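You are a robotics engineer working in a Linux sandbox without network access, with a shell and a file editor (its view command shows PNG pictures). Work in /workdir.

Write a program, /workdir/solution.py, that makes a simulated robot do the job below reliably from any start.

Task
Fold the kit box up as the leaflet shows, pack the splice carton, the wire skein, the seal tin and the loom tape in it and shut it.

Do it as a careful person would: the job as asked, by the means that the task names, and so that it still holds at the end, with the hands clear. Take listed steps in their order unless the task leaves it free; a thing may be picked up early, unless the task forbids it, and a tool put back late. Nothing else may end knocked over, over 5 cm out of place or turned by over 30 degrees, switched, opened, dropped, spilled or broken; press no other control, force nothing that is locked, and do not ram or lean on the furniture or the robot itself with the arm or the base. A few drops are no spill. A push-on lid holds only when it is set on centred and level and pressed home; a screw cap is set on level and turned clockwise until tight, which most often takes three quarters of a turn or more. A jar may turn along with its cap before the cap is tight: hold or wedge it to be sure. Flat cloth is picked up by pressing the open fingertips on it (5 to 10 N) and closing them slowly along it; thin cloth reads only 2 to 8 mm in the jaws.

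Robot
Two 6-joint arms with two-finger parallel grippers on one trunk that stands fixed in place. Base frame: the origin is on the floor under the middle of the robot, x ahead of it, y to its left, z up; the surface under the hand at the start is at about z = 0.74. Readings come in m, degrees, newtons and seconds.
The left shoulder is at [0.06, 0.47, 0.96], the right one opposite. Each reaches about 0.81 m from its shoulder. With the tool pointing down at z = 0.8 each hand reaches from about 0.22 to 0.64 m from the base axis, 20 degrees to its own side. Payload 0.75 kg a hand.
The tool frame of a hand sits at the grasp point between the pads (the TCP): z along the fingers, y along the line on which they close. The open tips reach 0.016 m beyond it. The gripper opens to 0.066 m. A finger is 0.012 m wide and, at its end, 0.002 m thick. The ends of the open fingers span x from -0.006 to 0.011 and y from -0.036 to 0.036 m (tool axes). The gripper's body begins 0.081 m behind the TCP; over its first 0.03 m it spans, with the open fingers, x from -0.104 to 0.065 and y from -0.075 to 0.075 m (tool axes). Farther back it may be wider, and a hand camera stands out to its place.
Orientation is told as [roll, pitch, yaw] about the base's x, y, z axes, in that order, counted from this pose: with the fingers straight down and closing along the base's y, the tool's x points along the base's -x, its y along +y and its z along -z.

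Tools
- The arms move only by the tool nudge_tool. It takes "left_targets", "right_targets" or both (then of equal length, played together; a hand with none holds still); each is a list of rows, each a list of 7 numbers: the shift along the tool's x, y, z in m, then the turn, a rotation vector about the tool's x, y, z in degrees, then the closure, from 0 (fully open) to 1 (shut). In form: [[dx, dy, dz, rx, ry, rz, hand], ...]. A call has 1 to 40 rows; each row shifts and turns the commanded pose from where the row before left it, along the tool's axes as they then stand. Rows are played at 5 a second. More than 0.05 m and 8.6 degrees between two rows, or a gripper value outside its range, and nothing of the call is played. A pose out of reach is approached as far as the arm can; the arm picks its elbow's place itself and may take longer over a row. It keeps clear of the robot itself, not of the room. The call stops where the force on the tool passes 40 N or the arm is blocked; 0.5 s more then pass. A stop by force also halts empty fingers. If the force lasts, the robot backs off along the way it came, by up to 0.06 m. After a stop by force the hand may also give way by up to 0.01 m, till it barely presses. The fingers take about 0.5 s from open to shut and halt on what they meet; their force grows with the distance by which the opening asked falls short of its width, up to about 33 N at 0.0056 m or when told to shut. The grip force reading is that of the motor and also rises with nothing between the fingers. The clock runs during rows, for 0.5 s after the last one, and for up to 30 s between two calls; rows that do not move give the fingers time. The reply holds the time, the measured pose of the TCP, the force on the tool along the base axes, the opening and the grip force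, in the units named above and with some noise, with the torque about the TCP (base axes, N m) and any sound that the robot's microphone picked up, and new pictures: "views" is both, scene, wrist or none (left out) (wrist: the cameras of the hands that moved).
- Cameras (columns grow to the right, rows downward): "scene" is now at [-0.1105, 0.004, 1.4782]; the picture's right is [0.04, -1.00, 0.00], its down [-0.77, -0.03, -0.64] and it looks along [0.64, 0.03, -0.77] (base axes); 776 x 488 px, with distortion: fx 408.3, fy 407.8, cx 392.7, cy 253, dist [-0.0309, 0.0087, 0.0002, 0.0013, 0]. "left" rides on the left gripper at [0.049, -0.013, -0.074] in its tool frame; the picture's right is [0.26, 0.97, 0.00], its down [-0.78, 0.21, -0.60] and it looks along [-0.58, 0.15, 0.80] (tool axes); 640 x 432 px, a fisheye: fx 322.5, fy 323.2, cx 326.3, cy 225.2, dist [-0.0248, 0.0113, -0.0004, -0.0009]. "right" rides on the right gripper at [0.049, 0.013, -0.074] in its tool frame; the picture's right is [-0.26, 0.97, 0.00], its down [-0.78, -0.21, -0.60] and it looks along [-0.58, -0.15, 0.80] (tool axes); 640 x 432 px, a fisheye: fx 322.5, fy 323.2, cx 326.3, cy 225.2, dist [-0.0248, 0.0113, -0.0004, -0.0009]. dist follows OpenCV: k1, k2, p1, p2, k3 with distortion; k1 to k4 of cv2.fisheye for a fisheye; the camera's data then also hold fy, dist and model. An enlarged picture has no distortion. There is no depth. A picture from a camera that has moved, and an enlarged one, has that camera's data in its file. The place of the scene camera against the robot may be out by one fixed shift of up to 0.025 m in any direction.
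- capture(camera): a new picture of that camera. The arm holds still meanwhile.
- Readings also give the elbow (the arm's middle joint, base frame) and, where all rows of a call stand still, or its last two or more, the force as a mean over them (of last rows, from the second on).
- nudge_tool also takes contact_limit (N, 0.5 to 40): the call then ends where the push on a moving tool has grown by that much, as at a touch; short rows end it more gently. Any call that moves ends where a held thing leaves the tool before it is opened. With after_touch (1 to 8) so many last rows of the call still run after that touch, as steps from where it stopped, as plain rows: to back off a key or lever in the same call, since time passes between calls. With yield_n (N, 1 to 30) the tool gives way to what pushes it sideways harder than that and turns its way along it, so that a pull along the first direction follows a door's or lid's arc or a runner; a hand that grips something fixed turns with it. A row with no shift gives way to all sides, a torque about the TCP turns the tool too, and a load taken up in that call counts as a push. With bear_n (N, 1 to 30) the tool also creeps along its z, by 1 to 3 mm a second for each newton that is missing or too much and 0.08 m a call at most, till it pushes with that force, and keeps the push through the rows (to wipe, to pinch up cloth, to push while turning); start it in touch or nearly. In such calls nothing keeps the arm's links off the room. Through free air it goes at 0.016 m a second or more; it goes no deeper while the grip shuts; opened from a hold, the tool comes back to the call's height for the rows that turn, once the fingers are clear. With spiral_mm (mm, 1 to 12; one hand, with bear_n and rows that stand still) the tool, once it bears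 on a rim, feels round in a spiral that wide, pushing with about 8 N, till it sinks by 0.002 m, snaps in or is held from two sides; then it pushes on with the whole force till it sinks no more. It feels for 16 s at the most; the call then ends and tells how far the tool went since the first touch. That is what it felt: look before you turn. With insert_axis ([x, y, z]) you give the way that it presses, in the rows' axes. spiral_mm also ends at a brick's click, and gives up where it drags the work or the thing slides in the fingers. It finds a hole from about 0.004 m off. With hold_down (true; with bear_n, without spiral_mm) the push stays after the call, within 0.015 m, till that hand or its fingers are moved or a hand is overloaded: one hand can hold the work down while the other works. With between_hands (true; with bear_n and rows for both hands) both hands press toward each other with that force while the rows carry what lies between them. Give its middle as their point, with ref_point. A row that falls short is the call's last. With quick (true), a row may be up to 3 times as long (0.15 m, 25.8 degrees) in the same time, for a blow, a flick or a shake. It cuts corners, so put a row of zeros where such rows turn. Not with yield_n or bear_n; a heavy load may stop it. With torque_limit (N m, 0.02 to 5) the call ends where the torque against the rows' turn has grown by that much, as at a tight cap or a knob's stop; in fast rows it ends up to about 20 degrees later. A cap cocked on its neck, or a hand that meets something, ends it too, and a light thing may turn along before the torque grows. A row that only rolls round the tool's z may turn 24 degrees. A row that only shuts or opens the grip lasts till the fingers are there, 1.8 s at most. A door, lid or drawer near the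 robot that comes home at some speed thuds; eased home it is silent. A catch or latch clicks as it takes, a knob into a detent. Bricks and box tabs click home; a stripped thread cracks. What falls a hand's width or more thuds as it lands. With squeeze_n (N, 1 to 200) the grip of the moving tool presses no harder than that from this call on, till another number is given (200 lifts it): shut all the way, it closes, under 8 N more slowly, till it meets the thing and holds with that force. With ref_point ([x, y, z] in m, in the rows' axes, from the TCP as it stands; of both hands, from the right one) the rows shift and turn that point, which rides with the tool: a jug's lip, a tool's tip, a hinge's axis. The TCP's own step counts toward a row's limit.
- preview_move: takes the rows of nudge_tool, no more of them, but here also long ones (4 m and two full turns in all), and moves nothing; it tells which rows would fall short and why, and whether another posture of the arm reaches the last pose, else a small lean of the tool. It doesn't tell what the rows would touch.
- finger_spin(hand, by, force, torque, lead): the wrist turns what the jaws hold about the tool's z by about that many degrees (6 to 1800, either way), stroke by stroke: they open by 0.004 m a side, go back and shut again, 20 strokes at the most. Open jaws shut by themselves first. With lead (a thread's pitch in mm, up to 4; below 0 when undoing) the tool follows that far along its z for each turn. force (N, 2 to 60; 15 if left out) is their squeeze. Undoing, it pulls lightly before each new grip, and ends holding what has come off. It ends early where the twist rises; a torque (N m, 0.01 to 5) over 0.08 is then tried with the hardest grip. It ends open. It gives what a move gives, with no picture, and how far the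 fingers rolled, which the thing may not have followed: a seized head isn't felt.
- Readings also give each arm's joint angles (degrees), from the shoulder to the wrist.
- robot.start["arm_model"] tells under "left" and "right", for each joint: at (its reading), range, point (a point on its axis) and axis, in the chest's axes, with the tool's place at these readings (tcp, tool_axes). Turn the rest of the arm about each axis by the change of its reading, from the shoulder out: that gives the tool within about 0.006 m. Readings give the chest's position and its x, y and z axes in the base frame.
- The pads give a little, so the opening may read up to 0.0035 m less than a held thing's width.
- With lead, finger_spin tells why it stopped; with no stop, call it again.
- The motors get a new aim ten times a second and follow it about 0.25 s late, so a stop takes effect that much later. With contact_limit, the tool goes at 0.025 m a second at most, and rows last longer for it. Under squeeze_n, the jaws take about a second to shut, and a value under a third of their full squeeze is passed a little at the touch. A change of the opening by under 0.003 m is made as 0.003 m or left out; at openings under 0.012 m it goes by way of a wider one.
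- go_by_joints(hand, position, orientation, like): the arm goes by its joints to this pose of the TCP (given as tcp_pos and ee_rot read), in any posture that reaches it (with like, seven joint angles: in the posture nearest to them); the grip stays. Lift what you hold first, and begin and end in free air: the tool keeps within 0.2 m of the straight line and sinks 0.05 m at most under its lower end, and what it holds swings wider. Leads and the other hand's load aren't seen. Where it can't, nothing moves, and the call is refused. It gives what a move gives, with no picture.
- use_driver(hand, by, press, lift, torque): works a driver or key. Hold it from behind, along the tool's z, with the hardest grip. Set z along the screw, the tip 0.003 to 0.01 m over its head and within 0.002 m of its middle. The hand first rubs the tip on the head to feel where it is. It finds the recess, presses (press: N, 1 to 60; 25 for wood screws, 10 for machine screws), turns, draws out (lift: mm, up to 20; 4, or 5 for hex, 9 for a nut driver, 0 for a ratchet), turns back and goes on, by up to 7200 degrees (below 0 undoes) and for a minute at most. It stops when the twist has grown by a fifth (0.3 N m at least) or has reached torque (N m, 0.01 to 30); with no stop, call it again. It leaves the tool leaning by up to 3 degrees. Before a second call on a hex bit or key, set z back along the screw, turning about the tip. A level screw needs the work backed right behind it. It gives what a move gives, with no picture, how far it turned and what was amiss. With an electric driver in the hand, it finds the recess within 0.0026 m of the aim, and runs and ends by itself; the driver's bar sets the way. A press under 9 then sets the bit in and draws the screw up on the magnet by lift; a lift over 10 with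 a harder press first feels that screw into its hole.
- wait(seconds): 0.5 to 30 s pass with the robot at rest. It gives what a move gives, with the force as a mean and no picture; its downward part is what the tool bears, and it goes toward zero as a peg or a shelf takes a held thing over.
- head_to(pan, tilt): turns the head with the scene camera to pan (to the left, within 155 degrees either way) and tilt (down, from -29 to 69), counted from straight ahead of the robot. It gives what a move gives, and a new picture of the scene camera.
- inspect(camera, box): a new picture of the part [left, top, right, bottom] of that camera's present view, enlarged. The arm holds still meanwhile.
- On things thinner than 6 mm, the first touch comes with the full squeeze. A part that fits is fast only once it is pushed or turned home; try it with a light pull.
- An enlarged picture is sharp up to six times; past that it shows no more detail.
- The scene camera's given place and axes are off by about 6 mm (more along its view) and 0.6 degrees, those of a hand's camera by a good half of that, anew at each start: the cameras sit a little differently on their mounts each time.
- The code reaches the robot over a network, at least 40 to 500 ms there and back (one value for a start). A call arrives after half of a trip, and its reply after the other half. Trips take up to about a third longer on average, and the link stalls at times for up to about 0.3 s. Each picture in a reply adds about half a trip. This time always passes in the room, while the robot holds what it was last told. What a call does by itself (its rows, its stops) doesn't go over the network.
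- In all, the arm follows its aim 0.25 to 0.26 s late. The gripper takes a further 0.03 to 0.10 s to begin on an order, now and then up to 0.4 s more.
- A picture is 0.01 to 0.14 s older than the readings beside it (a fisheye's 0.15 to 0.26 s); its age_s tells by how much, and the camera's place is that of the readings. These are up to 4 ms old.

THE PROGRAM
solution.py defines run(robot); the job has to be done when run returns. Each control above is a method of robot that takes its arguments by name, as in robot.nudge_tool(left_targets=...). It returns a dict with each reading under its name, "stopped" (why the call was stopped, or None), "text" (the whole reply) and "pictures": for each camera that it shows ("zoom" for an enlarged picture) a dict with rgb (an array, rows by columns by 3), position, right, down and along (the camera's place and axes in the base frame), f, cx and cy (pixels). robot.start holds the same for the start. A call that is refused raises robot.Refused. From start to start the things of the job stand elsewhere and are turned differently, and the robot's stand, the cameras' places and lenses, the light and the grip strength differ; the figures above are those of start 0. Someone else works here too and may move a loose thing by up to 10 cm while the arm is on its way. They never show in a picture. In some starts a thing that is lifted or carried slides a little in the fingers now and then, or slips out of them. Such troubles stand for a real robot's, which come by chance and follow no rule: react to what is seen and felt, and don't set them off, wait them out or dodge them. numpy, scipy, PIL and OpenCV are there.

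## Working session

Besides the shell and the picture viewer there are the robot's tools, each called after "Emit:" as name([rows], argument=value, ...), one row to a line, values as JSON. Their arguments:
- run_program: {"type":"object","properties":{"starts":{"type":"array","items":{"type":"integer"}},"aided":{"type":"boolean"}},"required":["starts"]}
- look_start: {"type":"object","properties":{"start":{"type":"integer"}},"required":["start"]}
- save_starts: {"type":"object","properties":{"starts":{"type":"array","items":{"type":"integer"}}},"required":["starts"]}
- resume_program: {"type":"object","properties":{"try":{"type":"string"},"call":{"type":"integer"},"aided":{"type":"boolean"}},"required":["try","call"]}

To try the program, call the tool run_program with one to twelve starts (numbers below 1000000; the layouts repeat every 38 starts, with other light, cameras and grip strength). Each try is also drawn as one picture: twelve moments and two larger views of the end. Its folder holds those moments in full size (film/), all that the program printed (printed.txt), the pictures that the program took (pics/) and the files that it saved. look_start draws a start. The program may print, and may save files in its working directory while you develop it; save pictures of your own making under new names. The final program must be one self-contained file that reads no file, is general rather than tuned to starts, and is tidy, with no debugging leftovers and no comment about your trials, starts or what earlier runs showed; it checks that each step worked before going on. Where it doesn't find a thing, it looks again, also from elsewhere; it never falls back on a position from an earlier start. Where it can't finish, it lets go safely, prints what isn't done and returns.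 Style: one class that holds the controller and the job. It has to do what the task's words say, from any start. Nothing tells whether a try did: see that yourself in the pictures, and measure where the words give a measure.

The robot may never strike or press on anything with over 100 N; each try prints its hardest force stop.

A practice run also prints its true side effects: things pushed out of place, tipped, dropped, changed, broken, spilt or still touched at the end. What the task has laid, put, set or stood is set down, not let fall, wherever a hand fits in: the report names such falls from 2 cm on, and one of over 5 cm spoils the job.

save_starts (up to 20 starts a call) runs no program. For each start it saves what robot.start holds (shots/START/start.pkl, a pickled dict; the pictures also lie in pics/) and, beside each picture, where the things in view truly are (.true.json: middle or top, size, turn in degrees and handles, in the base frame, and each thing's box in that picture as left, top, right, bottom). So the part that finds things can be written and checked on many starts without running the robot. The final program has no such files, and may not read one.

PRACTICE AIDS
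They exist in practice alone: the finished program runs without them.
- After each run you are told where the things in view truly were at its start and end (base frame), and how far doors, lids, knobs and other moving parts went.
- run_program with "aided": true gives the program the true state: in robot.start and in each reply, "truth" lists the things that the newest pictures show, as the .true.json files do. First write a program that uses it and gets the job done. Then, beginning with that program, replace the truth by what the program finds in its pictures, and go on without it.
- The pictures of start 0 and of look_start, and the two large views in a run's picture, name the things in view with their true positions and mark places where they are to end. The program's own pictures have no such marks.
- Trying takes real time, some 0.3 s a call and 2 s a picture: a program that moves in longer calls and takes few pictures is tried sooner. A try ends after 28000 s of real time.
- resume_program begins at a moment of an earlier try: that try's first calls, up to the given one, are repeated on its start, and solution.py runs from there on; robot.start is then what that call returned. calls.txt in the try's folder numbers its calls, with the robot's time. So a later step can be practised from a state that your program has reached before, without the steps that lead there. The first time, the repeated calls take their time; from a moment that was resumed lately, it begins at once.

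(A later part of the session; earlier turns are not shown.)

```bash
cd /workdir && cat src/g_job.py
```

```text
    # ------------------------------------------------------------------------------------- job

    def stand(self, work):
        """Where the box stands for each part of the work: in reach of both hands, and far enough from the table's edge."""
        s = self.mirror[1, 1]
        inset, least, most, y, yaw = {'near side': (128, 385, 500, -50 * s, 0), 'tray': (125, 385, 430, -50 * s, 0),
                                      'lid': (100, 410, 450, 80 * s, 0), 'packing': (85, 400, 450, -50, 25 * s),
                                      'shutting': (90, 410, 450, -20 * s, 0)}[work]
        return {'x': np.clip(self.edge + inset, least, most), 'y': y, 'yaw': yaw}

    def astray(self, work):
        return max(abs(self.box[key] - value) * (4 if key == 'yaw' else 1) for key, value in self.stand(work).items())

    def clear_space(self):
        """Sets aside the things that lie where the blank and the hands have to pass."""
        tray = self.stand('tray')
        axes, origin = self.frame(tray)
        x, y, _ = np.moveaxis((GRID - origin) @ axes, -1, 0)
        needed = abs(x) < np.interp(y, (-311, -310, -60, -40, 490, 500, 610, 611), (-1, 250, 250, 170, 170, 60, 60, -1))
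        for share in np.linspace(0, 1, 8):
            axes, origin = self.frame({key: value + share * (self.box[key] - value) for key, value in tray.items()})
            needed |= off_blank((GRID - origin) @ axes) < 5
        self.find_things()
        for name, thing in THINGS.items():
            place, radius = self.places[name], thing.body.length / 2
            away = np.linalg.norm(GRID[..., :2] - place[:2], axis=2)
            if (needed & (away < radius)).any():
                room = distance_transform_edt(self.table & ~needed, CELL)
                for other in set(THINGS) - {name}:
                    apart = np.linalg.norm(GRID[..., :2] - self.places[other][:2], axis=2)
                    room = np.minimum(room, apart - THINGS[other].body.length / 2 - 20)
                far = np.linalg.norm(GRID[..., :2] - self.arm['left' if place[1] > 0 else 'right'].shoulder[:2], axis=2)
                cost = away + 8 * np.maximum(abs(far - 430) - 140, 0) + 40 * np.maximum(radius + 12 - room, 0)
                self.carry(name, self.local(GRID.reshape(-1, 3)[cost.argmin()] + TABLE_Z * Z), range(0, 360, 30))

    def centre_box(self, work, *creases):
        """Slides the box to where it stands for that work, with the fingertips of one hand on each end."""
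        for leeway in (14, 14, 20, 28):
            self.park(*HANDS)
            self.look(*creases)
            if self.astray(work) < leeway:
                return
            spots = {self.front: np.array([0, -40 if self.box['front wall'] > 12 else -165, CARD]), self.rear: np.array([30, 210, CARD])}
            for hand, spot in spots.items():
                self.hold(hand, *spot[:2], self.pressing(hand, spot).axes, 8)
            beyond = {key: value + 0.25 * (value - self.box[key]) for key, value in self.stand(work).items()}  # the box trails
            self.follow({hand: partial(self.pressing, hand, spot, 8) for hand, spot in spots.items()}, beyond, 10, 1)
            for hand in HANDS:
                self.withdraw(hand, 80 * Z)
            self.box.update(self.stand(work))
        raise RuntimeError('the box does not slide into place')

    def work(self, hand, creases, next_move, tries):
        """Looks at the creases and makes the move that next_move picks for what is seen, until it picks none."""
        for left in range(tries, -1, -1):
            self.look(*creases)
            move = next_move()
            if move is None:
                return
            if left:
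                move()
                self.park(hand)
        raise RuntimeError(f'the {creases[0]} does not take its fold')

    def raise_side(self, side):
        def next_move():
            if self.box[side] > 79:
                return None
            if self.box[side] > 16:
                return partial(self.push_over, self.front, side, -70 * Y, stance, 148)
            if self.box[ear] > 15:
                return partial(self.lever_side, self.front, side, ear)
            return partial(self.scoop_ear, self.front, ear)

        s, ear = PANELS[side].out[0], side.replace('side', 'front ear')
        stance = [(55, -s * 90, -s * 6, 18 + 7 * s), (88, -s * 18, 0, 8), (120, -s * 18, 0, 8), (145, -s * 35, 0, 5)]
        self.centre_box('tray' if s > 0 else side, side, ear)
        self.hold(self.rear, -s * 15, 25, tool(70, 10, -27))
        self.work(self.front, (side, ear), next_move, 7)
        self.withdraw(self.rear, 100 * Z)

    def turn_ears(self, hand, stances, least, angle):
        def next_move():
            return next((partial(self.push_ear, hand, ear, axes, angle) for ear, axes in stances.items() if self.box[ear] < least), None)

        self.work(hand, (*stances, *SIDES), next_move, 4)

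    def turn_back_ears(self):
        self.centre_box('tray', *SIDES, *EARS)
        self.hold(self.front, 0, -50, tool(-70, 10, 25))
        self.turn_ears(self.rear, {'far back ear': tool(0, 12, -15), 'near back ear': tool(0, 0, -10)}, 80, 160)
        self.withdraw(self.front, 100 * Z)

    def fold_front(self):
        """Turns the front ears in and rolls the front wall over them."""
        def roll():
            self.roll_front(self.front)
            self.seat_tabs(self.front)
            self.press_wall(self.front)

        def next_move():
            if self.box['front wall'] > 82 and self.box['wall top'] + self.box['inner wall'] > 160 and self.clicks:
                return None
            if self.box['front wall'] < 14:
                return partial(self.scoop_front, self.front)
            return roll

        self.centre_box('tray', *SIDES, *EARS, *FRONT)
        self.hold(self.rear, 0, 55, tool(70, 10, -22), 13)
        if self.box['front wall'] < 14:
            self.turn_ears(self.front, dict.fromkeys(EARS[:2], tool(0, 0, 8)), 74, 150)
        self.work(self.front, (*FRONT, *SIDES), next_move, 7)
        self.withdraw(self.rear, 100 * Z)

    def fold_lid(self):
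        """Stands the back wall up and turns the wings and the flap in, while one hand holds the box."""
        def next_move():
            bent, raised = [wing for wing in WINGS if self.box[wing] > 30], self.box['back wall'] + self.box['lid'] > 25
            loose = [wing for wing in WINGS if self.box[wing] < 84]
            if bent == WINGS and loose:
                return partial(self.flatten_wing, loose[0], 174)
            if not raised:
                return self.raise_lid
            for wing in WINGS:
                if wing not in bent:
                    s = PANELS[wing].out[0]
                    return partial(self.bend, self.rear, wing, s * 110 * X + 293 * Y, turn(Z * -10 * s) @ level, {wing: 100}, {wing: 54})
            if self.box['flap'] < 38:
                return partial(self.bend, self.rear, 'flap', 346 * Y - 20 * X, level,
                               dict(zip(COVER, (35, 12, 100))), dict(zip(COVER, (40, 14, 54))))
            return None

        level = turn(X * -90) @ tool(0)
        self.park(*HANDS)
        self.look()
        self.grip_front()
        self.work(self.rear, (*COVER, *WINGS), next_move, 12)
        self.leave_box('packing')

    def pack(self):
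        """Sets each thing on the box's floor, clear of where the wings and the flap come down."""
        for _ in range(4):
            self.find_things()
            self.look(*COVER)
            outside = [name for name, thing in THINGS.items()
                       if abs(self.local(solid(thing.body, self.places[name]))[:, :2] - (0, 3)).max() > 85]
            if not outside:
                return
            for name in outside:
                self.put_box('packing')
                self.carry(name, self.free_slot(name), (90, -90))
        raise RuntimeError('not all things lie in the box')

    def free_slot(self, name):
        """The thing's slot or, where another lies in the way, the nearest free place on the box's floor."""
        length, width = THINGS[name].body[:2]
        x, y = np.meshgrid(np.linspace(-1, 1, 45) * (74 - width / 2), np.linspace(-1, 1, 45) * (78 - length / 2))
        spots = np.c_[x.ravel(), y.ravel() + 4, np.full(x.size, CARD)]
        others = self.local(np.vstack([np.linspace(ring, ring.mean(0), 3).reshape(-1, 3) for ring in (
            solid(THINGS[other].body, place) for other, place in self.places.items() if other != name)]))
        apart = np.maximum(abs(spots[:, None] - others)[..., :2] - (0, (length - width) / 2), 0)
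        room = np.linalg.norm(apart, axis=2).min(1) - width / 2
        wish = self.mirror @ np.r_[THINGS[name].slot, CARD] + 4 * Y
        return spots[np.argmin(np.linalg.norm(spots - wish, axis=1) + 30 * np.maximum(9 - room, 0))]

    def put_box(self, work):
        """Looks at the folded box and, while it is open, slides it to where it stands for that work."""
        self.park(*HANDS)
        self.look(*COVER)
        if self.astray(work) > 24 and self.box['back wall'] + self.box['lid'] < 120:
            self.grip_front()
            self.leave_box(work)
            self.look(*COVER)

    def shut(self):
        for left in (2, 1, 0):
            self.put_box('shutting')
            if self.box['back wall'] + self.box['lid'] > 175:
                return
            if left:
                self.lower_lid()
                self.tuck_flap()
        raise RuntimeError('the lid does not stay shut')

    def let_go(self):
        """Sets down what a hand carries, opens the fingers and draws both hands clear."""
        for hand in (self.rear, self.front):
            with suppress(RuntimeError, self.robot.Refused):
                if self.holds(hand):
                    self.withdraw(hand, (GRIP_HEIGHT + CARD - self.where(hand)[2]) * Z)
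            with suppress(RuntimeError, self.robot.Refused):
                way = self.way_of(hand)
                if way.point[2] < 225:
                    gap = min(OPEN, 1000 * self.reading[hand + '_finger_gap'] + 22)
                    self.move(hand, [Way(way.point, way.axes, gap)], settle=3, squeeze_n=200)
                    self.withdraw(hand, -60 * way.axes[:, 2], 40 * Z)
        with suppress(RuntimeError, self.robot.Refused):
            self.park(*HANDS)

    def steps(self):
        return {'finding the blank': self.calibrate,
                'making room': self.clear_space,
                'raising the far side': partial(self.raise_side, 'far side'),
                'raising the near side': partial(self.raise_side, 'near side'),
                'turning the back ears in': self.turn_back_ears,
                'rolling the front wall over its ears': self.fold_front,
                'folding the lid': self.fold_lid,
                'packing the things': self.pack,
                'shutting the box': self.shut}

    def run(self):
        to_do = self.steps()
        for title, step in list(to_do.items()):
            for _ in range(4):
                try:
                    step()
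                    del to_do[title]
                    break
                except (RuntimeError, self.robot.Refused) as trouble:
                    print(f'Trouble in {title}: {trouble}.')
                    self.let_go()
            else:
                print(f'Not done: {", ".join(to_do)}.')
                return
        print('The box is folded, packed and shut.')
```

```bash
cd /workdir && cat src/c_motion.py; cat src/a_geom.py
```

```text
class BoxJob:
    """The controller and the job. A step that goes amiss raises RuntimeError."""

    def __init__(self, robot):
        self.robot, self.reading = robot, robot.start
        self.arm = {}
        for hand in HANDS:
            model = robot.start['arm_model'][hand]
            points = 1000 * np.array([model['point'][1], model['point'][3], model['point'][5], model['tcp']])
            self.arm[hand] = Arm(points[0] + 1000 * np.array(robot.start['chest position']),
                                 *np.linalg.norm(np.diff(points, axis=0), axis=1))
        self.offset = {hand: np.zeros(6) for hand in HANDS}  # true joint angles less read ones
        self.mount = {'scene': np.zeros(6)}  # shift and turn: the scene camera's error, the others' place on the tool
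        self.aim = {hand: self.at_rest(hand, OPEN) for hand in HANDS}
        self.box = {'x': 0.0, 'y': 0.0, 'yaw': 0.0, **FLAT}  # as it is taken to be
        self.seen = dict(self.box)  # as it was last seen
        self.mirror = np.eye(3)
        self.clicks = 0
        self.scene = self.table = self.edge = None  # the whole scene, and what it tells of the table
        self.leaflet = GRID[-1, :, 0]
        self.places = {}  # x, y and yaw of each thing, in the base frame
        self.front, self.rear = 'right', 'left'  # the hands at the front wall's end and at the lid's

    # ------------------------------------------------------------------------------ controller

    def read_joints(self, hand):
        axes = Rotation.from_euler('xyz', self.reading[hand + '_ee_rot'], degrees=True).as_matrix() @ tool(0)
        return inverse(self.arm[hand], 1000 * np.array(self.reading[hand + '_tcp_pos']) + axes @ TIP, axes)

    def at_rest(self, hand, gap):
        """The aim of an arm that was told to stay where it stands."""
        joints = self.read_joints(hand)
        return Aim(joints, gap, NONE, joints, 0, 0)

    def frame(self, box=None):
        """Axes and origin of the box frame in the base frame."""
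        box = box or self.box
        return turn(Z * box['yaw']) @ self.mirror, np.array([box['x'], box['y'], TABLE_Z])

    def joints_for(self, hand, way):
        axes, origin = self.frame()
        return inverse(self.arm[hand], origin + axes @ way.point, axes @ way.axes @ self.mirror) - self.offset[hand]

    def way_of(self, hand, joints=None):
        """The hand's aim, or its pose at these joint readings, as a waypoint in the box frame."""
        axes, origin = self.frame()
        tip, held, _ = forward(self.arm[hand], (self.aim[hand].joints if joints is None else joints) + self.offset[hand])
        return Way(axes.T @ (tip - origin), axes.T @ held @ self.mirror, self.aim[hand].gap, axes.T @ self.aim[hand].force)

    def local(self, points):
        """Points of the base frame in the box frame."""
        axes, origin = self.frame()
        return (points - origin) @ axes

    def where(self, hand):
        return self.way_of(hand, self.read_joints(hand)).point

    def at_leaflet(self, points):
        """Whether any point of the base frame reaches the leaflet, which leans back."""
        return (points[:, 0] - 0.55 * (points[:, 2] - TABLE_Z) > np.interp(points[:, 1], GRID[0, :, 1], self.leaflet)).any()

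    def line(self, hand, ways, pace=10, start=None):
        """Rows of joints, opening and force that lead straight through the waypoints, pace mm a row."""
        last, rows = start or self.way_of(hand), []
        for way in ways:
            swing = turn_vector(way.axes @ last.axes.T)
            count = int(max(np.linalg.norm(way.point - last.point) / pace, np.linalg.norm(swing) / 6,
                            np.linalg.norm(way.force - last.force) / 5)) + 1
            for t in np.arange(1, count + 1) / count:
                between = Way(last.point + t * (way.point - last.point), turn(t * swing) @ last.axes, way.gap)
                force = self.frame()[0] @ (last.force + t * (way.force - last.force))
                rows.append((self.joints_for(hand, between), way.gap, force))
            last = way
        return rows

    def swing(self, hand, joints, gap, start=None, track=None):
        """Rows that lead through free air by the joints. The fingertips keep to a straight line or a given track,
        and rise where the gripper would meet the box or the leaflet."""
        def bring(between, aim):
            for _ in range(3):
                tip, axes, jacobian = forward(arm, between + self.offset[hand])
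                lever = jacobian[:, :3]
                between[:3] += np.linalg.solve(lever.T @ lever + 900 * np.eye(3), lever.T @ (aim - tip)) / DEG
            return axes

        arm, path = self.arm[hand], np.linspace(self.aim[hand].joints if start is None else start, joints, 25)
        tips = np.linspace(*(forward(arm, path[end] + self.offset[hand])[0] for end in (0, -1)), 25)
        if track is not None:
            tips = self.frame()[1] + track @ self.frame()[0].T
        box, held = np.vstack(self.on_box(self.box, FACES)), []
        for i, (tip, between) in enumerate(zip(tips, path)):
            held.append(bring(between, tip))
            while 0 < i < 24 and (fouls(Way(tip, held[-1], gap), box, 70) or self.at_leaflet(tip + BODY @ held[-1].T)):
                tip += 8 * Z
            bring(between, tip)
        steps = [max(np.linalg.norm(shift) / 36, np.linalg.norm(turn_vector(a.T @ b)) / 7, abs(change).max() / 12, 1e-6)
                 for shift, a, b, change in zip(np.diff(tips, axis=0), held, held[1:], np.diff(path, axis=0))]
        cost = np.cumsum([0, *steps])
        return [(np.array([np.interp(c, cost, angles) for angles in path.T]), gap, NONE) for c in sweep(0, cost[-1], 1)]

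    def row(self, hand, joints, gap, force):
        """One row for the robot. The aim leads by the joints' friction and by what the force bends them."""
        arm, last = self.arm[hand], self.aim[hand]
        tip, axes, jacobian = forward(arm, joints + self.offset[hand])
        if (joints < JOINT_LOW).any() or (joints > JOINT_HIGH).any() or (tip + BODY @ axes.T)[:, 2].min() < TABLE_Z + 8:
            raise RuntimeError(f'the {hand} arm does not reach')
        push = jacobian.T @ force / STIFFNESS
        sense = np.clip(last.sense + 15 * (joints + push - last.joints - last.push), -1, 1)
        sent = joints + push + lag(arm, joints, sense)
        tip, axes, _ = forward(arm, last.sent)
        while True:
            new_tip, new_axes, _ = forward(arm, sent)
            shift, swing = axes.T @ (new_tip - new_axes @ TIP - tip + axes @ TIP), turn_vector(axes.T @ new_axes)
            if np.linalg.norm(shift) < 49 and np.linalg.norm(swing) < 8.5:
                break
            sent = sent + (last.sent - sent) / 8
        self.aim[hand] = Aim(joints, gap, force, sent, sense, push)
        return [float(v) for v in (*shift / 1000, *swing, np.clip(1 - gap / OPEN, 0, 1))]

    def play(self, paths, settle=0, loaded=False, **options):
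        """Plays each hand's rows, and then as many still ones as settle says."""
        first, count = 0, max(map(len, paths.values())) + settle
        while first < count:
            last, before = min(count, first + 40), dict(self.aim)
            try:
                self.hear(self.robot.nudge_tool(**options, **{
                    hand + '_targets': [self.row(hand, *rows[min(i, len(rows) - 1)]) for i in range(first, last)]
                    for hand, rows in paths.items()}))
            except (RuntimeError, self.robot.Refused):
                self.aim = before
                raise
            stopped = self.reading['stopped'] or ''
            if stopped or 'now the measured' in self.reading['text']:
                slipped = re.search(r'row (\d+).*left the tool', stopped)  # as a wall that gives way does, too
                self.aim.update({hand: self.at_rest(hand, self.aim[hand].gap) for hand in HANDS})
                if loaded or not slipped:
                    raise RuntimeError(f'a move was cut short ({stopped})')
                last = first + max(1, int(slipped[1]) - 2)
                paths = {**{hand: [aim[:3]] for hand, aim in before.items()}, **paths}
            first = last

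    def hear(self, reading):
        self.reading = reading
        self.clicks += sum(sounds.count('click') for sounds in re.findall('heard:.*', reading['text']))

    def move(self, hand, ways, pace=10, settle=0, **options):
        self.play({hand: self.line(hand, ways, pace)}, settle, **options)

    def bear(self, hand, ways):
        """Goes through waypoints that press down, at the height at which the fingers are found to rest."""
        sunk = 0
        for way in ways:
            self.move(hand, [way._replace(point=way.point + sunk * Z)])
            sunk = np.clip(self.where(hand)[2] - way.point[2], -8, 8)

    def follow(self, ways, change, pace=20, settle=0):
        """Changes the box's place and creases step by step. ways gives each hand's waypoint for the box as it is."""
        start = dict(self.box)

        def rows_at(share):
            self.box.update({key: start[key] + share * (end - start[key]) for key, end in change.items()})
            return [(self.joints_for(hand, way()), way().gap, self.frame()[0] @ way().force) for hand, way in ways.items()]

        count = 1
        for hand, *rows in zip(ways, *map(rows_at, np.linspace(0, 1, 5))):
            tips, axes, _ = zip(*(forward(self.arm[hand], row[0]) for row in rows))
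            count = max(count, np.linalg.norm(np.diff(tips, axis=0), axis=1).sum() / pace,
                        sum(np.linalg.norm(turn_vector(a.T @ b)) for a, b in zip(axes, axes[1:])) / 7)
        self.play(dict(zip(ways, zip(*map(rows_at, sweep(0, 1, 1 / count))))), settle)

    def approach(self, hand, way, back):
        """Goes through the air to a place back from the waypoint, then straight to it."""
        self.play({hand: self.swing(hand, self.joints_for(hand, way._replace(point=way.point + back)), way.gap)}, 1)
        self.trim(hand)
        self.move(hand, [way], 20)

    def trim(self, hand):
        """A stop shifts the robot's commanded pose. A hand at rest in free air shows by how much."""
        aim, miss = self.aim[hand], np.linalg.norm(self.where(hand) - self.way_of(hand).point)
        if 2.5 < miss < 20:
            self.aim[hand] = aim._replace(sent=aim.sent + (1 - 1.5 / miss) * (self.read_joints(hand) - aim.joints))

    def withdraw(self, hand, *shifts, gap=None):
        """Eases off and draws the hand back by one shift after the other."""
        way = self.way_of(hand)
        self.move(hand, [Way(way.point + shift, way.axes, way.gap if gap is None else gap)
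                         for shift in np.cumsum([NONE, *shifts], axis=0)], 25)

    def park(self, *hands, aside=0):
        """Takes the hands out of the camera's view of the table."""
        rests = {hand: np.array([(aside - 8) * (1 if hand == 'left' else -1), -78, 90, 0, 75, 0.0]) for hand in hands}
        paths = {hand: self.swing(hand, rest, self.aim[hand].gap) for hand, rest in rests.items() if abs(rest - self.aim[hand].joints).max() > 2}
        if paths:
            self.play(paths)

    def wait(self, seconds):
        self.hear(self.robot.wait(seconds=seconds))
"""Folds the kit box, packs the four things and shuts it.

Lengths are in mm, angles in degrees and forces in N. The box frame has its origin under the middle
of the box's floor, x away from the robot and y toward the lid. Where the lid lies to the robot's
right, that frame is mirrored and the hands swap their parts.
"""
import re
from collections import namedtuple
from contextlib import suppress
from functools import partial
from itertools import combinations, product

import cv2
import numpy as np
from scipy.ndimage import distance_transform_edt, map_coordinates, minimum_filter1d
from scipy.optimize import least_squares
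from scipy.spatial.transform import Rotation

DEG = np.pi / 180
X, Y, Z = np.eye(3)
NONE = np.zeros(3)
HANDS = ('left', 'right')
TABLE_Z = 740.0


def unit(v):
    return np.asarray(v, float) / np.linalg.norm(v)


def turn(vector):
    """Rotation matrix of a rotation vector."""
    return cv2.Rodrigues(np.asarray(vector, float) * DEG)[0]


def turn_vector(matrix):
    return Rotation.from_matrix(matrix).as_rotvec() / DEG


def sin(angle):
    return np.sin(angle * DEG)


def cos(angle):
    return np.cos(angle * DEG)


def bearing(v):
    return np.arctan2(v[1], v[0]) / DEG


def sweep(start, end, step):
    """Values from just after start to end, at most step apart."""
    return np.linspace(start, end, int(abs(end - start) / step) + 2)[1:]


# ---------------------------------------------------------------------------------------- arms

Arm = namedtuple('Arm', 'shoulder upper fore hand')
Aim = namedtuple('Aim', 'joints gap force sent sense push')  # sent: the joints, led by friction and by the push
Way = namedtuple('Way', 'point axes gap force', defaults=(NONE,))  # point: midway between the tips

OPEN = 66.0
TIP = np.array([2.0, 0.0, 16.0])                            # end of the fingers, from the TCP
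TOOL = np.array([[0, 0, 1], [0, 1, 0], [-1, 0, 0]], float)  # tool axes in the last link
CORNERS = np.array([[x, y, -0.8] for x in (-2.7, 6.5) for y in (-OPEN / 2, OPEN / 2)])  # of the open fingers' ends
BODY = np.array([[x, s * y, z] for s in (-1, 1)              # corners of the gripper's body, from the tips
                 for x, y, z in ((20, 75, -97), (-24, 75, -97), (63, 30, -86), (-106, 45, -121))])
STIFFNESS = np.array([46, 240, 150, 60, 200, 30]) * 1000 * DEG  # N mm per degree
JOINT_LOW = np.array([-170, -175, 12, -170, -100, -170])
JOINT_HIGH = np.array([170, -11, 162, 170, 122, 170])


def forward(arm, joints):
    """Fingertip, tool axes and the fingertip's Jacobian (mm per radian)."""
    frame, point, pivots, axes = np.eye(3), arm.shoulder, [], []
    for axis, angle, length in zip((Z, Y, Y, X, Y, X), joints, (0, arm.upper, arm.fore, 0, 0, arm.hand)):
        pivots.append(point)
        axes.append(frame @ axis)
        frame = frame @ turn(axis * angle)
        point = point + length * frame[:, 0]
    tip = point + frame @ TOOL @ TIP
    return tip, frame @ TOOL, np.cross(axes, tip - np.array(pivots)).T


def to_wrist(arm, tip, axes):
    return tip - axes @ (TIP + arm.hand * Z) - arm.shoulder


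def inverse(arm, tip, axes):
    """Joint angles, elbow up, that put the fingertip there or as near as the arm reaches."""
    wrist = to_wrist(arm, tip, axes)
    a, b, far = arm.upper, arm.fore, np.linalg.norm(wrist)
    rise = np.arcsin(wrist[2] / far) + np.arccos(min(1, (a * a + far * far - b * b) / (2 * a * far)))
    bend = np.arccos(min(1, (far * far - a * a - b * b) / (2 * a * b)))
    rest = (turn(Z * bearing(wrist)) @ turn(Y * (bend - rise) / DEG)).T @ axes @ TOOL.T
    return np.array([bearing(wrist) * DEG, -rise, bend, np.arctan2(rest[1, 0], -rest[2, 0]),
                     np.arccos(np.clip(rest[0, 0], -1, 1)), np.arctan2(rest[0, 1], rest[0, 2])]) / DEG


def lag(arm, joints, sense):
    """How far each joint trails its aim, by friction and sag; sense is the way it last went, from -1 to 1."""
    reach = arm.upper * cos(joints[1]) + arm.fore * cos(joints[1] + joints[2])
    return sense * (0.12, reach / 600, 0.35, 0.22, 0.28, 0.14) + (0, (290 - reach) / 420, 0, 0, 0, 0)


def tool(yaw, lean_x=0, lean_y=0):
    """Axes of a downward tool turned by yaw, then leant so that it points toward +x and +y."""
    slope = np.tan(np.array([lean_x, lean_y]) * DEG)
    steep = max(np.hypot(*slope), 1e-9)
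    lean = np.array([slope[1], -slope[0], 0]) / steep * np.arctan(steep) / DEG
    return turn(lean) @ turn(Z * yaw) @ np.diag([-1.0, 1, -1])


def by_finger(point, axes, side, force=NONE, gap=OPEN):
    """The waypoint that puts one fingertip, the one toward side, at point."""
    return Way(point - np.sign(axes[:, 1] @ side) * axes[:, 1] * gap / 2, axes, gap, force)


def backed(way, distance):
    return way._replace(point=way.point - distance * way.axes[:, 2])


def fouls(way, points, behind):
    """Whether the gripper touches any of the points, from so far behind its fingertips on."""
    x, y, z = ((points - way.point) @ way.axes).T
    fingers = (z > -115) & (abs(x) < np.minimum(10 - 0.36 * z, 35)) & (abs(y) < way.gap / 2 + 5 - 0.46 * z)
    body = (z < np.interp(x, (-40, -30), (-105, -72))) & (abs(x + 21) < 100) & (abs(y) < np.where(abs(x) < 35, 88, 58))
    return ((fingers | body) & (z < -behind)).any()


def astride(first, second, force=NONE):
    """The waypoint that puts the fingertips at two points, from as high as can be."""
    across = unit(second - first)
    down = unit(across * across[2] - Z)
    return Way((first + second) / 2, np.c_[np.cross(across, down), across, down], np.linalg.norm(second - first), force)


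# ----------------------------------------------------------------------------------------- box

Panel = namedtuple('Panel', 'parent hinge out depth outline')
CARD = 2.8


def blank():
    """The panels of the flat blank, each with the middle of its crease and the way out from it."""
    panels = {}

    def add(name, parent, hinge, out, outline):
        hinge, outline = np.r_[hinge, 0.0], np.c_[np.array(outline), np.zeros(len(outline))]
        if cv2.contourArea(outline[:, :2].astype('f4'), True) < 0:
            outline = outline[::-1]
        panels[name] = Panel(parent, hinge, out, ((outline - hinge) @ out).max(), outline)

    def across(name, parent, y0, y1, half0, half1):
        add(name, parent, (0, y0), np.sign(y1) * Y, [(half0, y0), (half1, y1), (-half1, y1), (-half0, y0)])

    across('floor', None, -96.5, 96.6, 91.5, 91.5)
    across('front wall', 'floor', -96.5, -144.5, 93, 93)
    across('wall top', 'front wall', -144.5, -151.3, 88.8, 88.8)
    across('inner wall', 'wall top', -151.3, -196.6, 88.8, 85.8)
    across('back wall', 'floor', 96.6, 144.6, 91.5, 91.5)
    across('lid', 'back wall', 144.6, 327.5, 87.3, 87.3)
    across('flap', 'lid', 327.5, 366.7, 82, 70.5)
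    for side, s in (('near', -1), ('far', 1)):
        for name, parent, hinge, out, outline in (
                ('side', 'floor', (91.5, 0), s * X, [(91.5, -93.2), (139.6, -93.2), (139.6, 93.2), (91.5, 93.2)]),
                ('front ear', side + ' side', (116.4, -93.2), -Y,
                 [(95, -93.2), (137.8, -93.2), (137.8, -132.8), (128, -152.5), (95, -152.5)]),
                ('back ear', side + ' side', (116.4, 93.2), Y,
                 [(95, 93.2), (137.8, 93.2), (137.8, 129), (128, 148), (95, 148)]),
                ('wing', 'lid', (87.3, 235.2), s * X,
                 [(87.3, 150.7), (95.5, 152), (104, 157.3), (112, 166), (120.3, 179), (126.8, 193.7),
                  (126.8, 305), (87.3, 319.7)])):
            add(f'{side} {name}', parent, np.array(hinge) * (s, 1), out, np.array(outline) * (s, 1))
    return panels


PANELS = blank()
CREASES = [name for name in PANELS if name != 'floor']
FLAT = dict.fromkeys(CREASES, 0.0)
FRONT = ['front wall', 'wall top', 'inner wall']
COVER = ['back wall', 'lid', 'flap']
SIDES = ['far side', 'near side']
EARS = ['far front ear', 'near front ear', 'far back ear', 'near back ear']
WINGS = ['far wing', 'near wing']
SURVEY = [(330, 150, 130, 0, 0, 0), (400, 200, 90, 0, -15, 25), (330, 170, 65, 0, 0, 48), (420, 180, 80, 45, 5, 20),
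          (440, 150, 100, 85, 0, 5), (340, 150, 70, 80, 20, 0), (350, 120, 60, 10, 20, 10), (380, 100, 110, -45, 10, 25),
          (420, 100, 90, -75, 0, 30), (410, 130, 150, -10, -15, 20)]  # from where a hand views the blank: place, yaw and leans
WALL_GRIP = Way(np.array([-20, -93, 20.0]), tool(0, 20), 0)


def panel_frame(box, name):
    """Rotation and shift from the flat blank to the box frame; box holds the angle of each crease."""
    panel = PANELS[name]
    if panel.parent is None:
        return np.eye(3), Z * CARD / 2
    rotation, shift = panel_frame(box, panel.parent)
    fold = turn(np.array([panel.out[1], -panel.out[0], 0]) * box[name])
    return rotation @ fold, shift + rotation @ (panel.hinge - fold @ panel.hinge)


def on_panel(box, name, point):
    """Where a point of the flat blank lies on the folded box."""
    rotation, shift = panel_frame(box, name)
    return rotation @ point + shift


def rim(name):
    """Points, 3 mm apart, along the cut edge that comes to face up."""
    outline = PANELS[name].outline
    return np.vstack([np.linspace(a, b, int(np.linalg.norm(b - a) / 3), endpoint=False)
                      for a, b in zip(outline, np.roll(outline, 1, 0)) if min(abs(a[0]), abs(b[0])) > 110])


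def blank_distances():
    """The distance from the flat blank's outline, below zero inside it, on a half-millimetre grid."""
    inside = np.zeros((1200, 1800), 'u1')
    tabs = [np.array([(33, -195), (35, -200), (66, -200), (68, -195)]) * (s, 1) for s in (-1, 1)]
    for outline in tabs + [panel.outline[:, :2] for panel in PANELS.values()]:
        cv2.fillConvexPoly(inside, np.rint(2 * (outline + (300, 360)))[:, ::-1].astype('i4'), 1)
    inside = cv2.morphologyEx(inside, cv2.MORPH_CLOSE, np.ones((15, 15)))
    return (cv2.distanceTransform(1 - inside, cv2.DIST_L2, 0) - cv2.distanceTransform(inside, cv2.DIST_L2, 0) + inside) / 2


BLANK = blank_distances()
SLABS = {name: np.vstack([panel.outline + s * CARD / 2 * Z for s in (-1, 1)]) for name, panel in PANELS.items()}
FACES = {name: np.linspace(*np.linspace(*(np.array([(x, y, 0) for y in np.sort(panel.outline[:, 1])[[0, -1]]])
                                          for x in np.sort(panel.outline[:, 0])[[0, -1]]), 10, axis=1), 10).reshape(-1, 3)
         for name, panel in PANELS.items()}
RIMS = {name: rim(name) for name in SIDES + EARS + WINGS}


def off_blank(points):
    return map_coordinates(BLANK, 2 * np.moveaxis(points[..., :2] + (300, 360), -1, 0), order=1, mode='nearest')


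# -------------------------------------------------------------------------------------- things

GRIP_HEIGHT = 6.0  # of the fingertips over a thing's foot
Shape = namedtuple('Shape', 'length width foot top square', defaults=(False,))
Thing = namedtuple('Thing', 'body colour mark slot')  # mark: the part that has that colour; slot: its place in the box
THINGS = {'splice carton': Thing(Shape(70, 42, 0, 20, True), 'yellow', Shape(70, 42, 0, 20, True), (34, 36)),
          'wire skein': Thing(Shape(100, 46, 0, 18), 'red', Shape(90, 43, 4, 13), (-44, 27)),
          'loom tape': Thing(Shape(54, 54, 0, 19), 'card', Shape(38, 38, 19, 19), (46, -40)),
          'seal tin': Thing(Shape(51, 51, 0, 19), 'green', Shape(49, 49, 14, 19), (-19, -51))}


def solid(shape, place):
    """Points round the foot and the top of a shape that stands on the table at x, y and yaw."""
    angles = np.arange(0, 360, 15)
    ring = np.c_[cos(angles), sin(angles), 0 * angles]
    if shape.square:
        ring /= abs(ring).max(1, keepdims=True)
    ring = ring * (shape.length / 2, shape.width / 2, 0) @ turn(Z * place[2]).T
    return np.vstack([ring + (*place[:2], TABLE_Z + height) for height in (shape.foot, shape.top)])
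```

```bash
cd /workdir && cat dev/tr.sh; ls runs | tail -12; grep -n "" runs/093_start6/trace.txt | head -5; grep -n -i "roll_front\|push_over\|seat_tabs\|Trouble" runs/093_start6/trace.txt | head -40
```

```text
#!/bin/bash
# tr.sh run_start from to [all]
f=$(ls -d /workdir/runs/*start$1/trace.txt /workdir/runs/$1/trace.txt 2>/dev/null| tail -1)
if [ -z "$4" ]; then awk -v a=${2:-0} -v b=${3:-9999} '$1>=a && $1<=b && ($2 ~ /^[A-Z]/ || /!!/)' $f | cut -c1-${W:-170}; else awk -v a=$2 -v b=$3 '$1>=a && $1<=b' $f | cut -c1-${W:-170}; fi
090_start20
091_start7
092_start23
092_start31
092_start6
092_start7
093_start11
093_start17
093_start23
093_start30
093_start6
093_start8
1:0 STEP finding the blank t=0
2:1   park l 423,419,240 e0,0,-1 F3,-1,1 g66.0 r 424,-417,241 e1,1,-1 F0,0,-1 g66.0 | X=506 Y=9 YA=-12
3:4   calibra l 330,211,131 e0,1,1 F-2,2,0 g66.0 r 329,-86,132 e-1,4,2 F-2,-3,0 g66.0 | 
4:5   calibra l 399,258,91 e-1,-2,1 F-3,1,1 g66.0 r 402,-140,91 e2,0,1 F0,0,1 g66.0 | 
5:6   calibra l 330,227,66 e0,-3,1 F2,-2,-2 g66.0 r 331,-110,64 e1,0,-1 F3,0,-3 g66.0 | 
114:93 DO push_over far side
182:154 DO push_over near side
279:244 DO roll_front
286:249 TROUBLE a move was cut short (stopped in row 7 (right hand): the force on the tool passed its limit at 46 N (the readings are from after the stop); the commanded pose is now the measured one)
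311:271 DO roll_front
318:278 DO seat_tabs
330:289 TROUBLE a move was cut short (stopped in row 1 (left hand): the force on the tool passed its limit at 40 N (the readings are from after the stop); the commanded pose is now the measured one)
356:311 DO roll_front
362:317 DO seat_tabs
387:339 DO roll_front
394:346 DO seat_tabs
415:364 DO roll_front
422:369 DO seat_tabs
447:391 DO roll_front
453:396 DO seat_tabs
475:416 DO roll_front
481:421 DO seat_tabs
504:441 DO roll_front
511:446 DO seat_tabs
533:466 DO roll_front
539:471 DO seat_tabs
562:491 TROUBLE the front wall does not take its fold
```

```bash
cd /workdir && cat src/z_dev.py; cat src/d_look.py
```

```text
import pickle, copy, json, sys
np.set_printoptions(precision=1,suppress=True,linewidth=200)
def short(n): return ''.join(w[0] for w in n.split()[:-1])+n.split()[-1][:1 if ' ' in n else 2].upper()+('i' if 'wing' in n else '')
class Counter:
    def __init__(s,robot,job,n): s.r=robot; s.job=job; s.n=n; s.start=robot.start; s.Refused=robot.Refused; s.last=robot.start
    def __getattr__(s,name):
        def f(**kw):
            s.n+=1; s.last=getattr(s.r,name)(**kw); return s.last
        return f
class Dev(BoxJob):
    verbose=True; clicks=0
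    def __init__(s,robot,start=None):
        st=min(pickle.loads(bytes.fromhex(STATE)),key=lambda t:sum(np.linalg.norm((lambda f:f[0]-f[1]@TIP)(forward(Arm(*t['arm_'][h]),t['meas'][h]))-1000*np.array(robot.start[h+'_tcp_pos'])) for h in HANDS)) if STATE else None
        robot=Counter(robot,s,st['n'] if st else 0)
        if st:
            s.__dict__.update(st); s.robot=robot; s.reading=robot.start; s.scene=s.scene_ and View({**s.scene_[0],'rgb':np.zeros((488,776,3),'u1')},*s.scene_[1:])
            s.aim={h:Aim(*a) for h,a in s.aim_.items()}
            if s.edge: s.table=(GRID[...,0]>s.edge)&(GRID[...,0]<s.leaflet)&(abs(GRID[...,1])<500)
        else:
            super().__init__(robot); s.shown={}; s.cam0={k:v for k,v in robot.start['pictures']['scene'].items() if k!='rgb'}
        s.states={}; s.log=[]
    def save(s):
        s.meas={h:s.read_joints(h) for h in HANDS}; s.scene_=s.scene and ({k:v for k,v in s.scene.picture.items() if k!='rgb'},*s.scene[1:]); s.aim_={h:tuple(a) for h,a in s.aim.items()}; s.n=s.robot.n; s.states[s.n]=copy.deepcopy({k:v for k,v in s.__dict__.items() if k not in('robot','reading','states','log','verbose','arm','aim','scene','table')}); s.states[s.n]['arm_']={h:tuple(a) for h,a in s.arm.items()}; f=open('states.pkl','ab'); pickle.dump({s.n:s.states.pop(s.n)},f); f.close()
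    def __getattr__(s,k):
        if k=='arm': s.arm={h:Arm(*a) for h,a in s.__dict__['arm_'].items()}; return s.arm
        raise AttributeError(k)
    def truth(s):
        T=s.robot.last.get('truth') or []; b=[t for t in T if t['name']=='kit box']; m=s.mirror[1,1]; out={}; piv=[]
        for t in T:
            if 'now' in t and t['name'].startswith('kit box'):
                n=t['name'][8:].replace('left','near' if m>0 else 'far').replace('right','far' if m>0 else 'near').replace('lid ',''); out[n]=t['now']; piv.append((n,np.array(t['pivot'])*1000))
        K=(['x','y','yaw'] if b else [])+[k for k in('back wall','lid') if k not in out and ('flap' in out or 'lid' in out)]
        if K:
            old={**s.box,**{k:v for k,v in s.shown.items() if k in CREASES}}
            def res(v):
                box={**old,**out,**dict(zip(K,v))}; A,o=s.frame(box)
                return np.concatenate([[(box[k]-old[k])/30 for k in K]]+([o+A@on_panel(box,'floor',NONE)-np.array(b[0]['centre'])*1000,[(v[2]-b[0]['yaw']+90)%180-90]] if b else [])+[o+A@on_panel(box,n,PANELS[n].hinge)-p for n,p in piv if PANELS[n].parent=='floor' or n in('lid','flap')])
            out.update(zip(K,map(float,least_squares(res,[old[k] for k in K]).x)))
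            if b: out['tilt']=b[0]['tilt']
        return out
    def say(s,*txt):
        with open('trace.txt','a') as f: print(s.robot.n,*txt,file=f)
    def note(s,txt):
        t=s.truth(); ch={k:v for k,v in t.items() if abs(v-s.shown.get(k,0))>1.4}; s.shown.update(ch)
        s.say(txt,'|',' '.join(f'{short(k)}={v:.0f}' for k,v in ch.items()))
    def play(s,paths,settle=0,**kw):
        try: super().play(paths,settle,**kw)
        finally:
            f=sys._getframe(1)
            while f.f_code.co_name in('move','follow'): f=f.f_back
            txt='  '+f.f_code.co_name[:7]
            for h in paths:
                p=s.way_of(h,s.read_joints(h)).point; I=lambda v:','.join('%d'%round(x) for x in v)
                txt+=f" {h[0]} {I(p)} e{I(p-s.way_of(h).point)} F{I(s.reading[h+'_wrist_force'])} g{s.reading[h+'_finger_gap']*1000:.1f}"
            extra=[l for l in s.reading['text'].split('\n') if not l.startswith(('left_','right_','time_s','chest','head','left joints','right joints','stops so far'))]
            if extra and 'views' not in kw: txt+=' !!'+str(extra)[:300]
            s.note(txt); s.save()
    def trim(s,h):
        a=s.aim[h]; super().trim(h)
        if a is not s.aim[h]: s.say('trim',h,s.read_joints(h)-a.joints); s.save()
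    def wait(s,t): super().wait(t); s.save()
    def fit_box(s,view,creases):
        before=dict(s.box); wrong=super().fit_box(view,creases); t=s.truth()
        s.say('LOOK %.3f'%wrong,' '.join(f'{short(k)}={s.box[k]:.0f}'+(f'({s.box[k]-t[k]:+.0f})' if k in t else '') for k in('x','y','yaw',*creases)))
        pic={**view.picture,'rgb':cv2.imencode('.png',view.picture['rgb'])[1]}
        with open('looks.pkl','ab') as f: pickle.dump(dict(n=s.robot.n,view=(pic,*view[1:]),before=before,after=dict(s.box),creases=creases,truth=t,shown=dict(s.shown),mirror=s.mirror,joints={h:s.read_joints(h)+s.offset[h] for h in HANDS}),f)
        s.save(); return wrong
    def find_things(s):
        try: super().find_things()
        finally: s.say('THINGS',*[f'{k[-4:]} {v}' for k,v in s.places.items()]); s.save()
    def hand_view(s,hand,*a):
        v=super().hand_view(hand,*a); f=sys._getframe(1)
        if f.f_code.co_name=='aim_at': s.say('SEE',f.f_locals['height'],find_thing(v,f.f_locals['name']))
        return v
    def aim_at(s,hand,name,*a):
        g=super().aim_at(hand,name,*a); s.say('AIM',name,s.places[name],[(t['centre'],t['yaw']) for t in s.robot.last.get('truth') or [] if t['name']==name],'->',g[1].point,'lean %.0f'%(np.arccos(-g[0].axes[2,2]-1e-9)/DEG)); return g
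    def map_table(s):
        super().map_table(); s.say('CAL edge',s.edge,'leaflet',s.leaflet.min(),s.offset,s.mount['scene'])
    def let_go(s):
        s.say('TROUBLE',sys.exc_info()[1]); s.troubles+=1
        if s.scene and s.edge: s.pic()
        if s.troubles>s.patience: raise SystemExit
        super().let_go()
    def pic(s,margin=10): s.zoom(np.vstack(s.on_box(s.box,SLABS)),margin); s.note('PIC'); s.save()
    def steps(s):
        def wrap(t,f):
            def g(): s.save(); s.say('STEP',t,'t=%.0f'%s.reading['time_s']); f()
            return g
        return {t:wrap(t,f) for t,f in list(super().steps().items())[s.part]}
    def go(s,first=0,last=99,patience=2):
        s.part=slice(first,last+1); s.patience=patience; s.troubles=0
        try: s.run()
        except SystemExit: print('gave up at',s.robot.n)
for _n in('scoop_ear','scoop_front','lever_side','push_over','push_ear','roll_front','seat_tabs','press_wall','raise_lid','bend','flatten_wing','lower_lid','tuck_flap','rake','carry'):
    def _f(s,*a,_n=_n,**k): s.say('DO',_n,*[x for x in a if isinstance(x,str) and x not in HANDS]); return getattr(BoxJob,_n)(s,*a,**k)
    setattr(Dev,_n,_f)

    # --------------------------------------------------------------------------------- looking

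    def scene_view(self, picture):
        told = as_told(picture)
        return View(picture, told.position + self.mount['scene'][:3], turn(self.mount['scene'][3:]) @ told.axes)

    def hand_view(self, hand, picture, joints):
        tip, axes, _ = forward(self.arm[hand], joints + self.offset[hand])
        return View(picture, tip + axes @ self.mount[hand][:3], axes @ turn(self.mount[hand][3:]))

    def fit_errors(self, scene, shots, place):
        """Finds the joints' and the cameras' errors with which all pictures show the blank's outline in one place."""
        edges = {hand: [card_edges(picture) for picture, _ in shots[hand]] for hand in HANDS}
        lines = [card_edges(scene, 1000), *edges['left'], *edges['right']]
        told, corners = {}, {}
        for hand in HANDS:
            poses = [(as_told(picture), *forward(self.arm[hand], joints)) for picture, joints in shots[hand]]
            told[hand] = np.median([np.r_[(view.position - tip) @ axes, turn_vector(axes.T @ view.axes)]
                                    for view, tip, axes, _ in poses], axis=0)
            corners[hand] = tip_corners([picture for picture, _ in shots[hand]], told[hand])

        def misses(values):
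            moved, (self.mount['scene'], *errors) = place + values[:3], values[3:].reshape(5, 6)
            views = [self.scene_view(scene)]
            for hand, offset, mount in zip(HANDS, errors[::2], errors[1::2]):
                aim = told[hand][3:] + mount[3:]
                self.offset[hand], self.mount[hand] = offset, np.r_[seen_from(corners[hand] @ turn(aim).T) + mount[:3], aim]
                views += [self.hand_view(hand, *shot) for shot in shots[hand]]
            points = [onto_plane(view.position, seen @ view.axes.T, CARD) for view, seen in zip(views, lines)]
            blur = [np.ones(len(points[0]))] + [np.maximum(((on - view.position) ** 2).sum(1) / 250 ** 2, 1)
                                                for view, on in zip(views[1:], points[1:])]
            return off_blank((np.vstack(points) - moved * (1, 1, 0)) @ turn(Z * moved[2])) / np.concatenate(blur)

        spread = np.array([40, 40, 4] + [15, 15, 15, 0.6, 0.6, 0.6] + [1.2, 0.3, 0.5, 3, 3, 3, 0.5, 0.5, 0.5, 0.4, 0.4, 0.4] * 2)
        values, miss = robust_fit(misses, spread, np.r_[np.geomspace(50, 1.5, 14), 1.5, 1.5])
        if np.median(abs(miss)) > 1.2:
            raise RuntimeError('the pictures of the blank do not agree')
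        return place + values[:3]

    def on_box(self, box, shapes):
        """Where points of the panels, given as on the flat blank, lie in the base frame."""
        axes, origin = self.frame(box)
        return [origin + (points @ rotation.T + shift) @ axes.T
                for points, (rotation, shift) in zip(shapes.values(), (panel_frame(box, name) for name in shapes))]

    def fit_box(self, view, creases):
        """Fits the box's place and these creases to its outline and its dark cut edges.
        Returns the share of the box at which the picture and the fit disagree."""
        def likeness(box):
            if not all(-25 * (name in EARS) - 6 < box[name] < 125 for name in creases):
                return -np.inf
            return (evidence[covered(view, self.on_box(box, SLABS))].sum()
                    + 70 * sample(seams, project(view, np.vstack(self.on_box(box, RIMS)))).sum()
                    - sum(min(abs(box[name] - self.box[name]), 20) for name in creases))

        masks, pixel = colours(view.picture), np.linalg.norm(self.frame()[1] - view.position) / view.picture['f']
        evidence = np.where(masks['card'], 1, np.where(masks['dark'], 0, -1)).astype('f4') * pixel ** 2
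        seams = cv2.morphologyEx(masks['light'], cv2.MORPH_BLACKHAT, np.ones((int(3 / pixel) * 2 + 1,) * 2))
        seams = cv2.GaussianBlur(np.clip(seams - 0.1, 0, 0.6) * ~masks['table'], (0, 0), 1.5 / pixel)
        slides = [{'x': 0.5}, {'y': 0.5}, {'yaw': 0.2}]
        folds = [{name: 1} for name in creases] + [{first: 1, second: -1} for chain in (FRONT, COVER)
                                                   for first, second in combinations(chain, 2) if {first, second} <= set(creases)]
        rounds = [*((slides, step, 3) for step in (48, 24, 12, 6)), (folds, 4, 8), (slides + folds, 4, 3), (slides + folds, 2, 3),
                  (folds, 3, 30), *((slides + folds, step, 2) for step in (3, 2, 1, 1, 0.5))]
        guesses = [self.box, {**self.box, **{name: self.seen[name] for name in creases}}]
        self.box = max((climb(likeness, guess, rounds) for guess in guesses[guesses[0] == guesses[1]:]), key=likeness)
        self.seen = dict(self.box)
        cover, (_, patches) = covered(view, self.on_box(self.box, SLABS)), cv2.connectedComponents(masks['card'].astype('u1'))
        return np.where(cover, masks['table'], masks['card'] & np.isin(patches, patches[cover])).sum() / cover.sum()

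    def zoom(self, points, margin):
        """An enlarged view of the part of the scene that holds these points."""
        pixels = project(self.scene, points)
        part = np.clip([pixels.min(0) - margin, pixels.max(0) + margin], 0, self.scene.picture['rgb'].shape[1::-1])
        return self.scene_view(self.robot.inspect(camera='scene', box=[int(v) for v in part.ravel()])['pictures']['zoom'])

    def look(self, *creases):
        """Measures the box's place and these creases. Where the box is not well in view, it looks again."""
        for margin in (18, 60, 18):
            view = self.zoom(np.vstack(self.on_box(self.box, SLABS)), margin)
            wrong = self.fit_box(view, creases)
            cover = covered(view, self.on_box(self.box, SLABS))
            if wrong < 0.03 and cover.sum() == cover[3:-3, 3:-3].sum() and margin < 60:
                return
        raise RuntimeError('the box does not look as it should')

    def calibrate(self):
        """Finds the blank and views it with all cameras, which tells their errors and those of the arms."""
        self.park(*HANDS)
        self.scene = as_told(self.robot.head_to(pan=0, tilt=52)['pictures']['scene'])
        seen, *place = find_blank(self.scene)
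        if seen < 0.6:
            raise RuntimeError('the blank is not in sight')
        blank = np.vstack(self.on_box({**FLAT, **dict(zip(('x', 'y', 'yaw'), place))}, SLABS))
        scene, shots = self.zoom(blank, 15).picture, {hand: [] for hand in HANDS}
        middle = np.clip(place[1] + 120 * cos(place[2]), -60, 60)
        for x, y, z, yaw, lean_x, lean_y in SURVEY:
            self.play({hand: self.swing(hand, inverse(self.arm[hand], np.array([x, middle - s * y, TABLE_Z + z]),
                                                      tool(s * yaw, lean_x, s * lean_y)), OPEN)
                       for hand, s in zip(HANDS, (-1, 1))}, 2, views='wrist')
            for hand in HANDS:
                shots[hand].append((self.reading['pictures'][hand], self.read_joints(hand)))
        self.park(*HANDS)
        self.box.update(zip(('x', 'y', 'yaw'), self.fit_errors(scene, shots, np.array(place))))
        if cos(self.box['yaw']) < 0:
            self.mirror, self.front, self.rear = np.diag([1.0, -1, 1]), 'left', 'right'
            self.box['yaw'] = self.box['yaw'] % 360 - 180
        self.scene = self.scene_view(self.scene.picture)
        self.map_table()

    def map_table(self):
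        """Finds the table's near edge and, for each y, the x at which the leaflet stands."""
        masks = {colour: from_above(self.scene, mask) > 0.5 for colour, mask in colours(self.scene.picture).items()}
        x, y, _ = np.moveaxis(GRID, -1, 0)
        top = (masks['table'] | masks['card'])[:, abs(y[0]) < 400].mean(1)
        self.edge = x[(top < 0.5) & (x[:, 0] < self.box['x']), 0].max(initial=x.min())
        _, patches = cv2.connectedComponents((masks['white'] & (x > self.box['x'])).astype('u1'))
        leaflet = patches == 1 + np.bincount(patches.ravel(), minlength=2)[1:].argmax()
        self.leaflet = minimum_filter1d(np.where(leaflet, x, x.max()).min(0), 15)
        self.table = (x > self.edge) & (x < self.leaflet) & (abs(y) < 500)

    def table_views(self):
        """The table, part by part from the scene camera, and then from the hands."""
        for y in (-440, 0, 440):
            yield self.zoom(solid(Shape(560, 560, 0, 0, True), (490, y, 0)), 0)
        for hand in HANDS:
            yield self.hand_view(hand, self.robot.capture(camera=hand)['pictures'][hand], self.read_joints(hand))

    def find_things(self):
        """Looks for the four things. Those not seen, it seeks with the arms elsewhere."""
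        self.places = {}
        for aside in (0, 25, -25):
            self.park(*HANDS, aside=aside)
            for view in self.table_views():
                found = {name: find_thing(view, name) for name in THINGS if name not in self.places}
                self.places.update({name: place for name, place in found.items() if place is not None})
                if len(self.places) == len(THINGS):
                    return
        raise RuntimeError('not in sight: ' + ', '.join(name for name in THINGS if name not in self.places))
```

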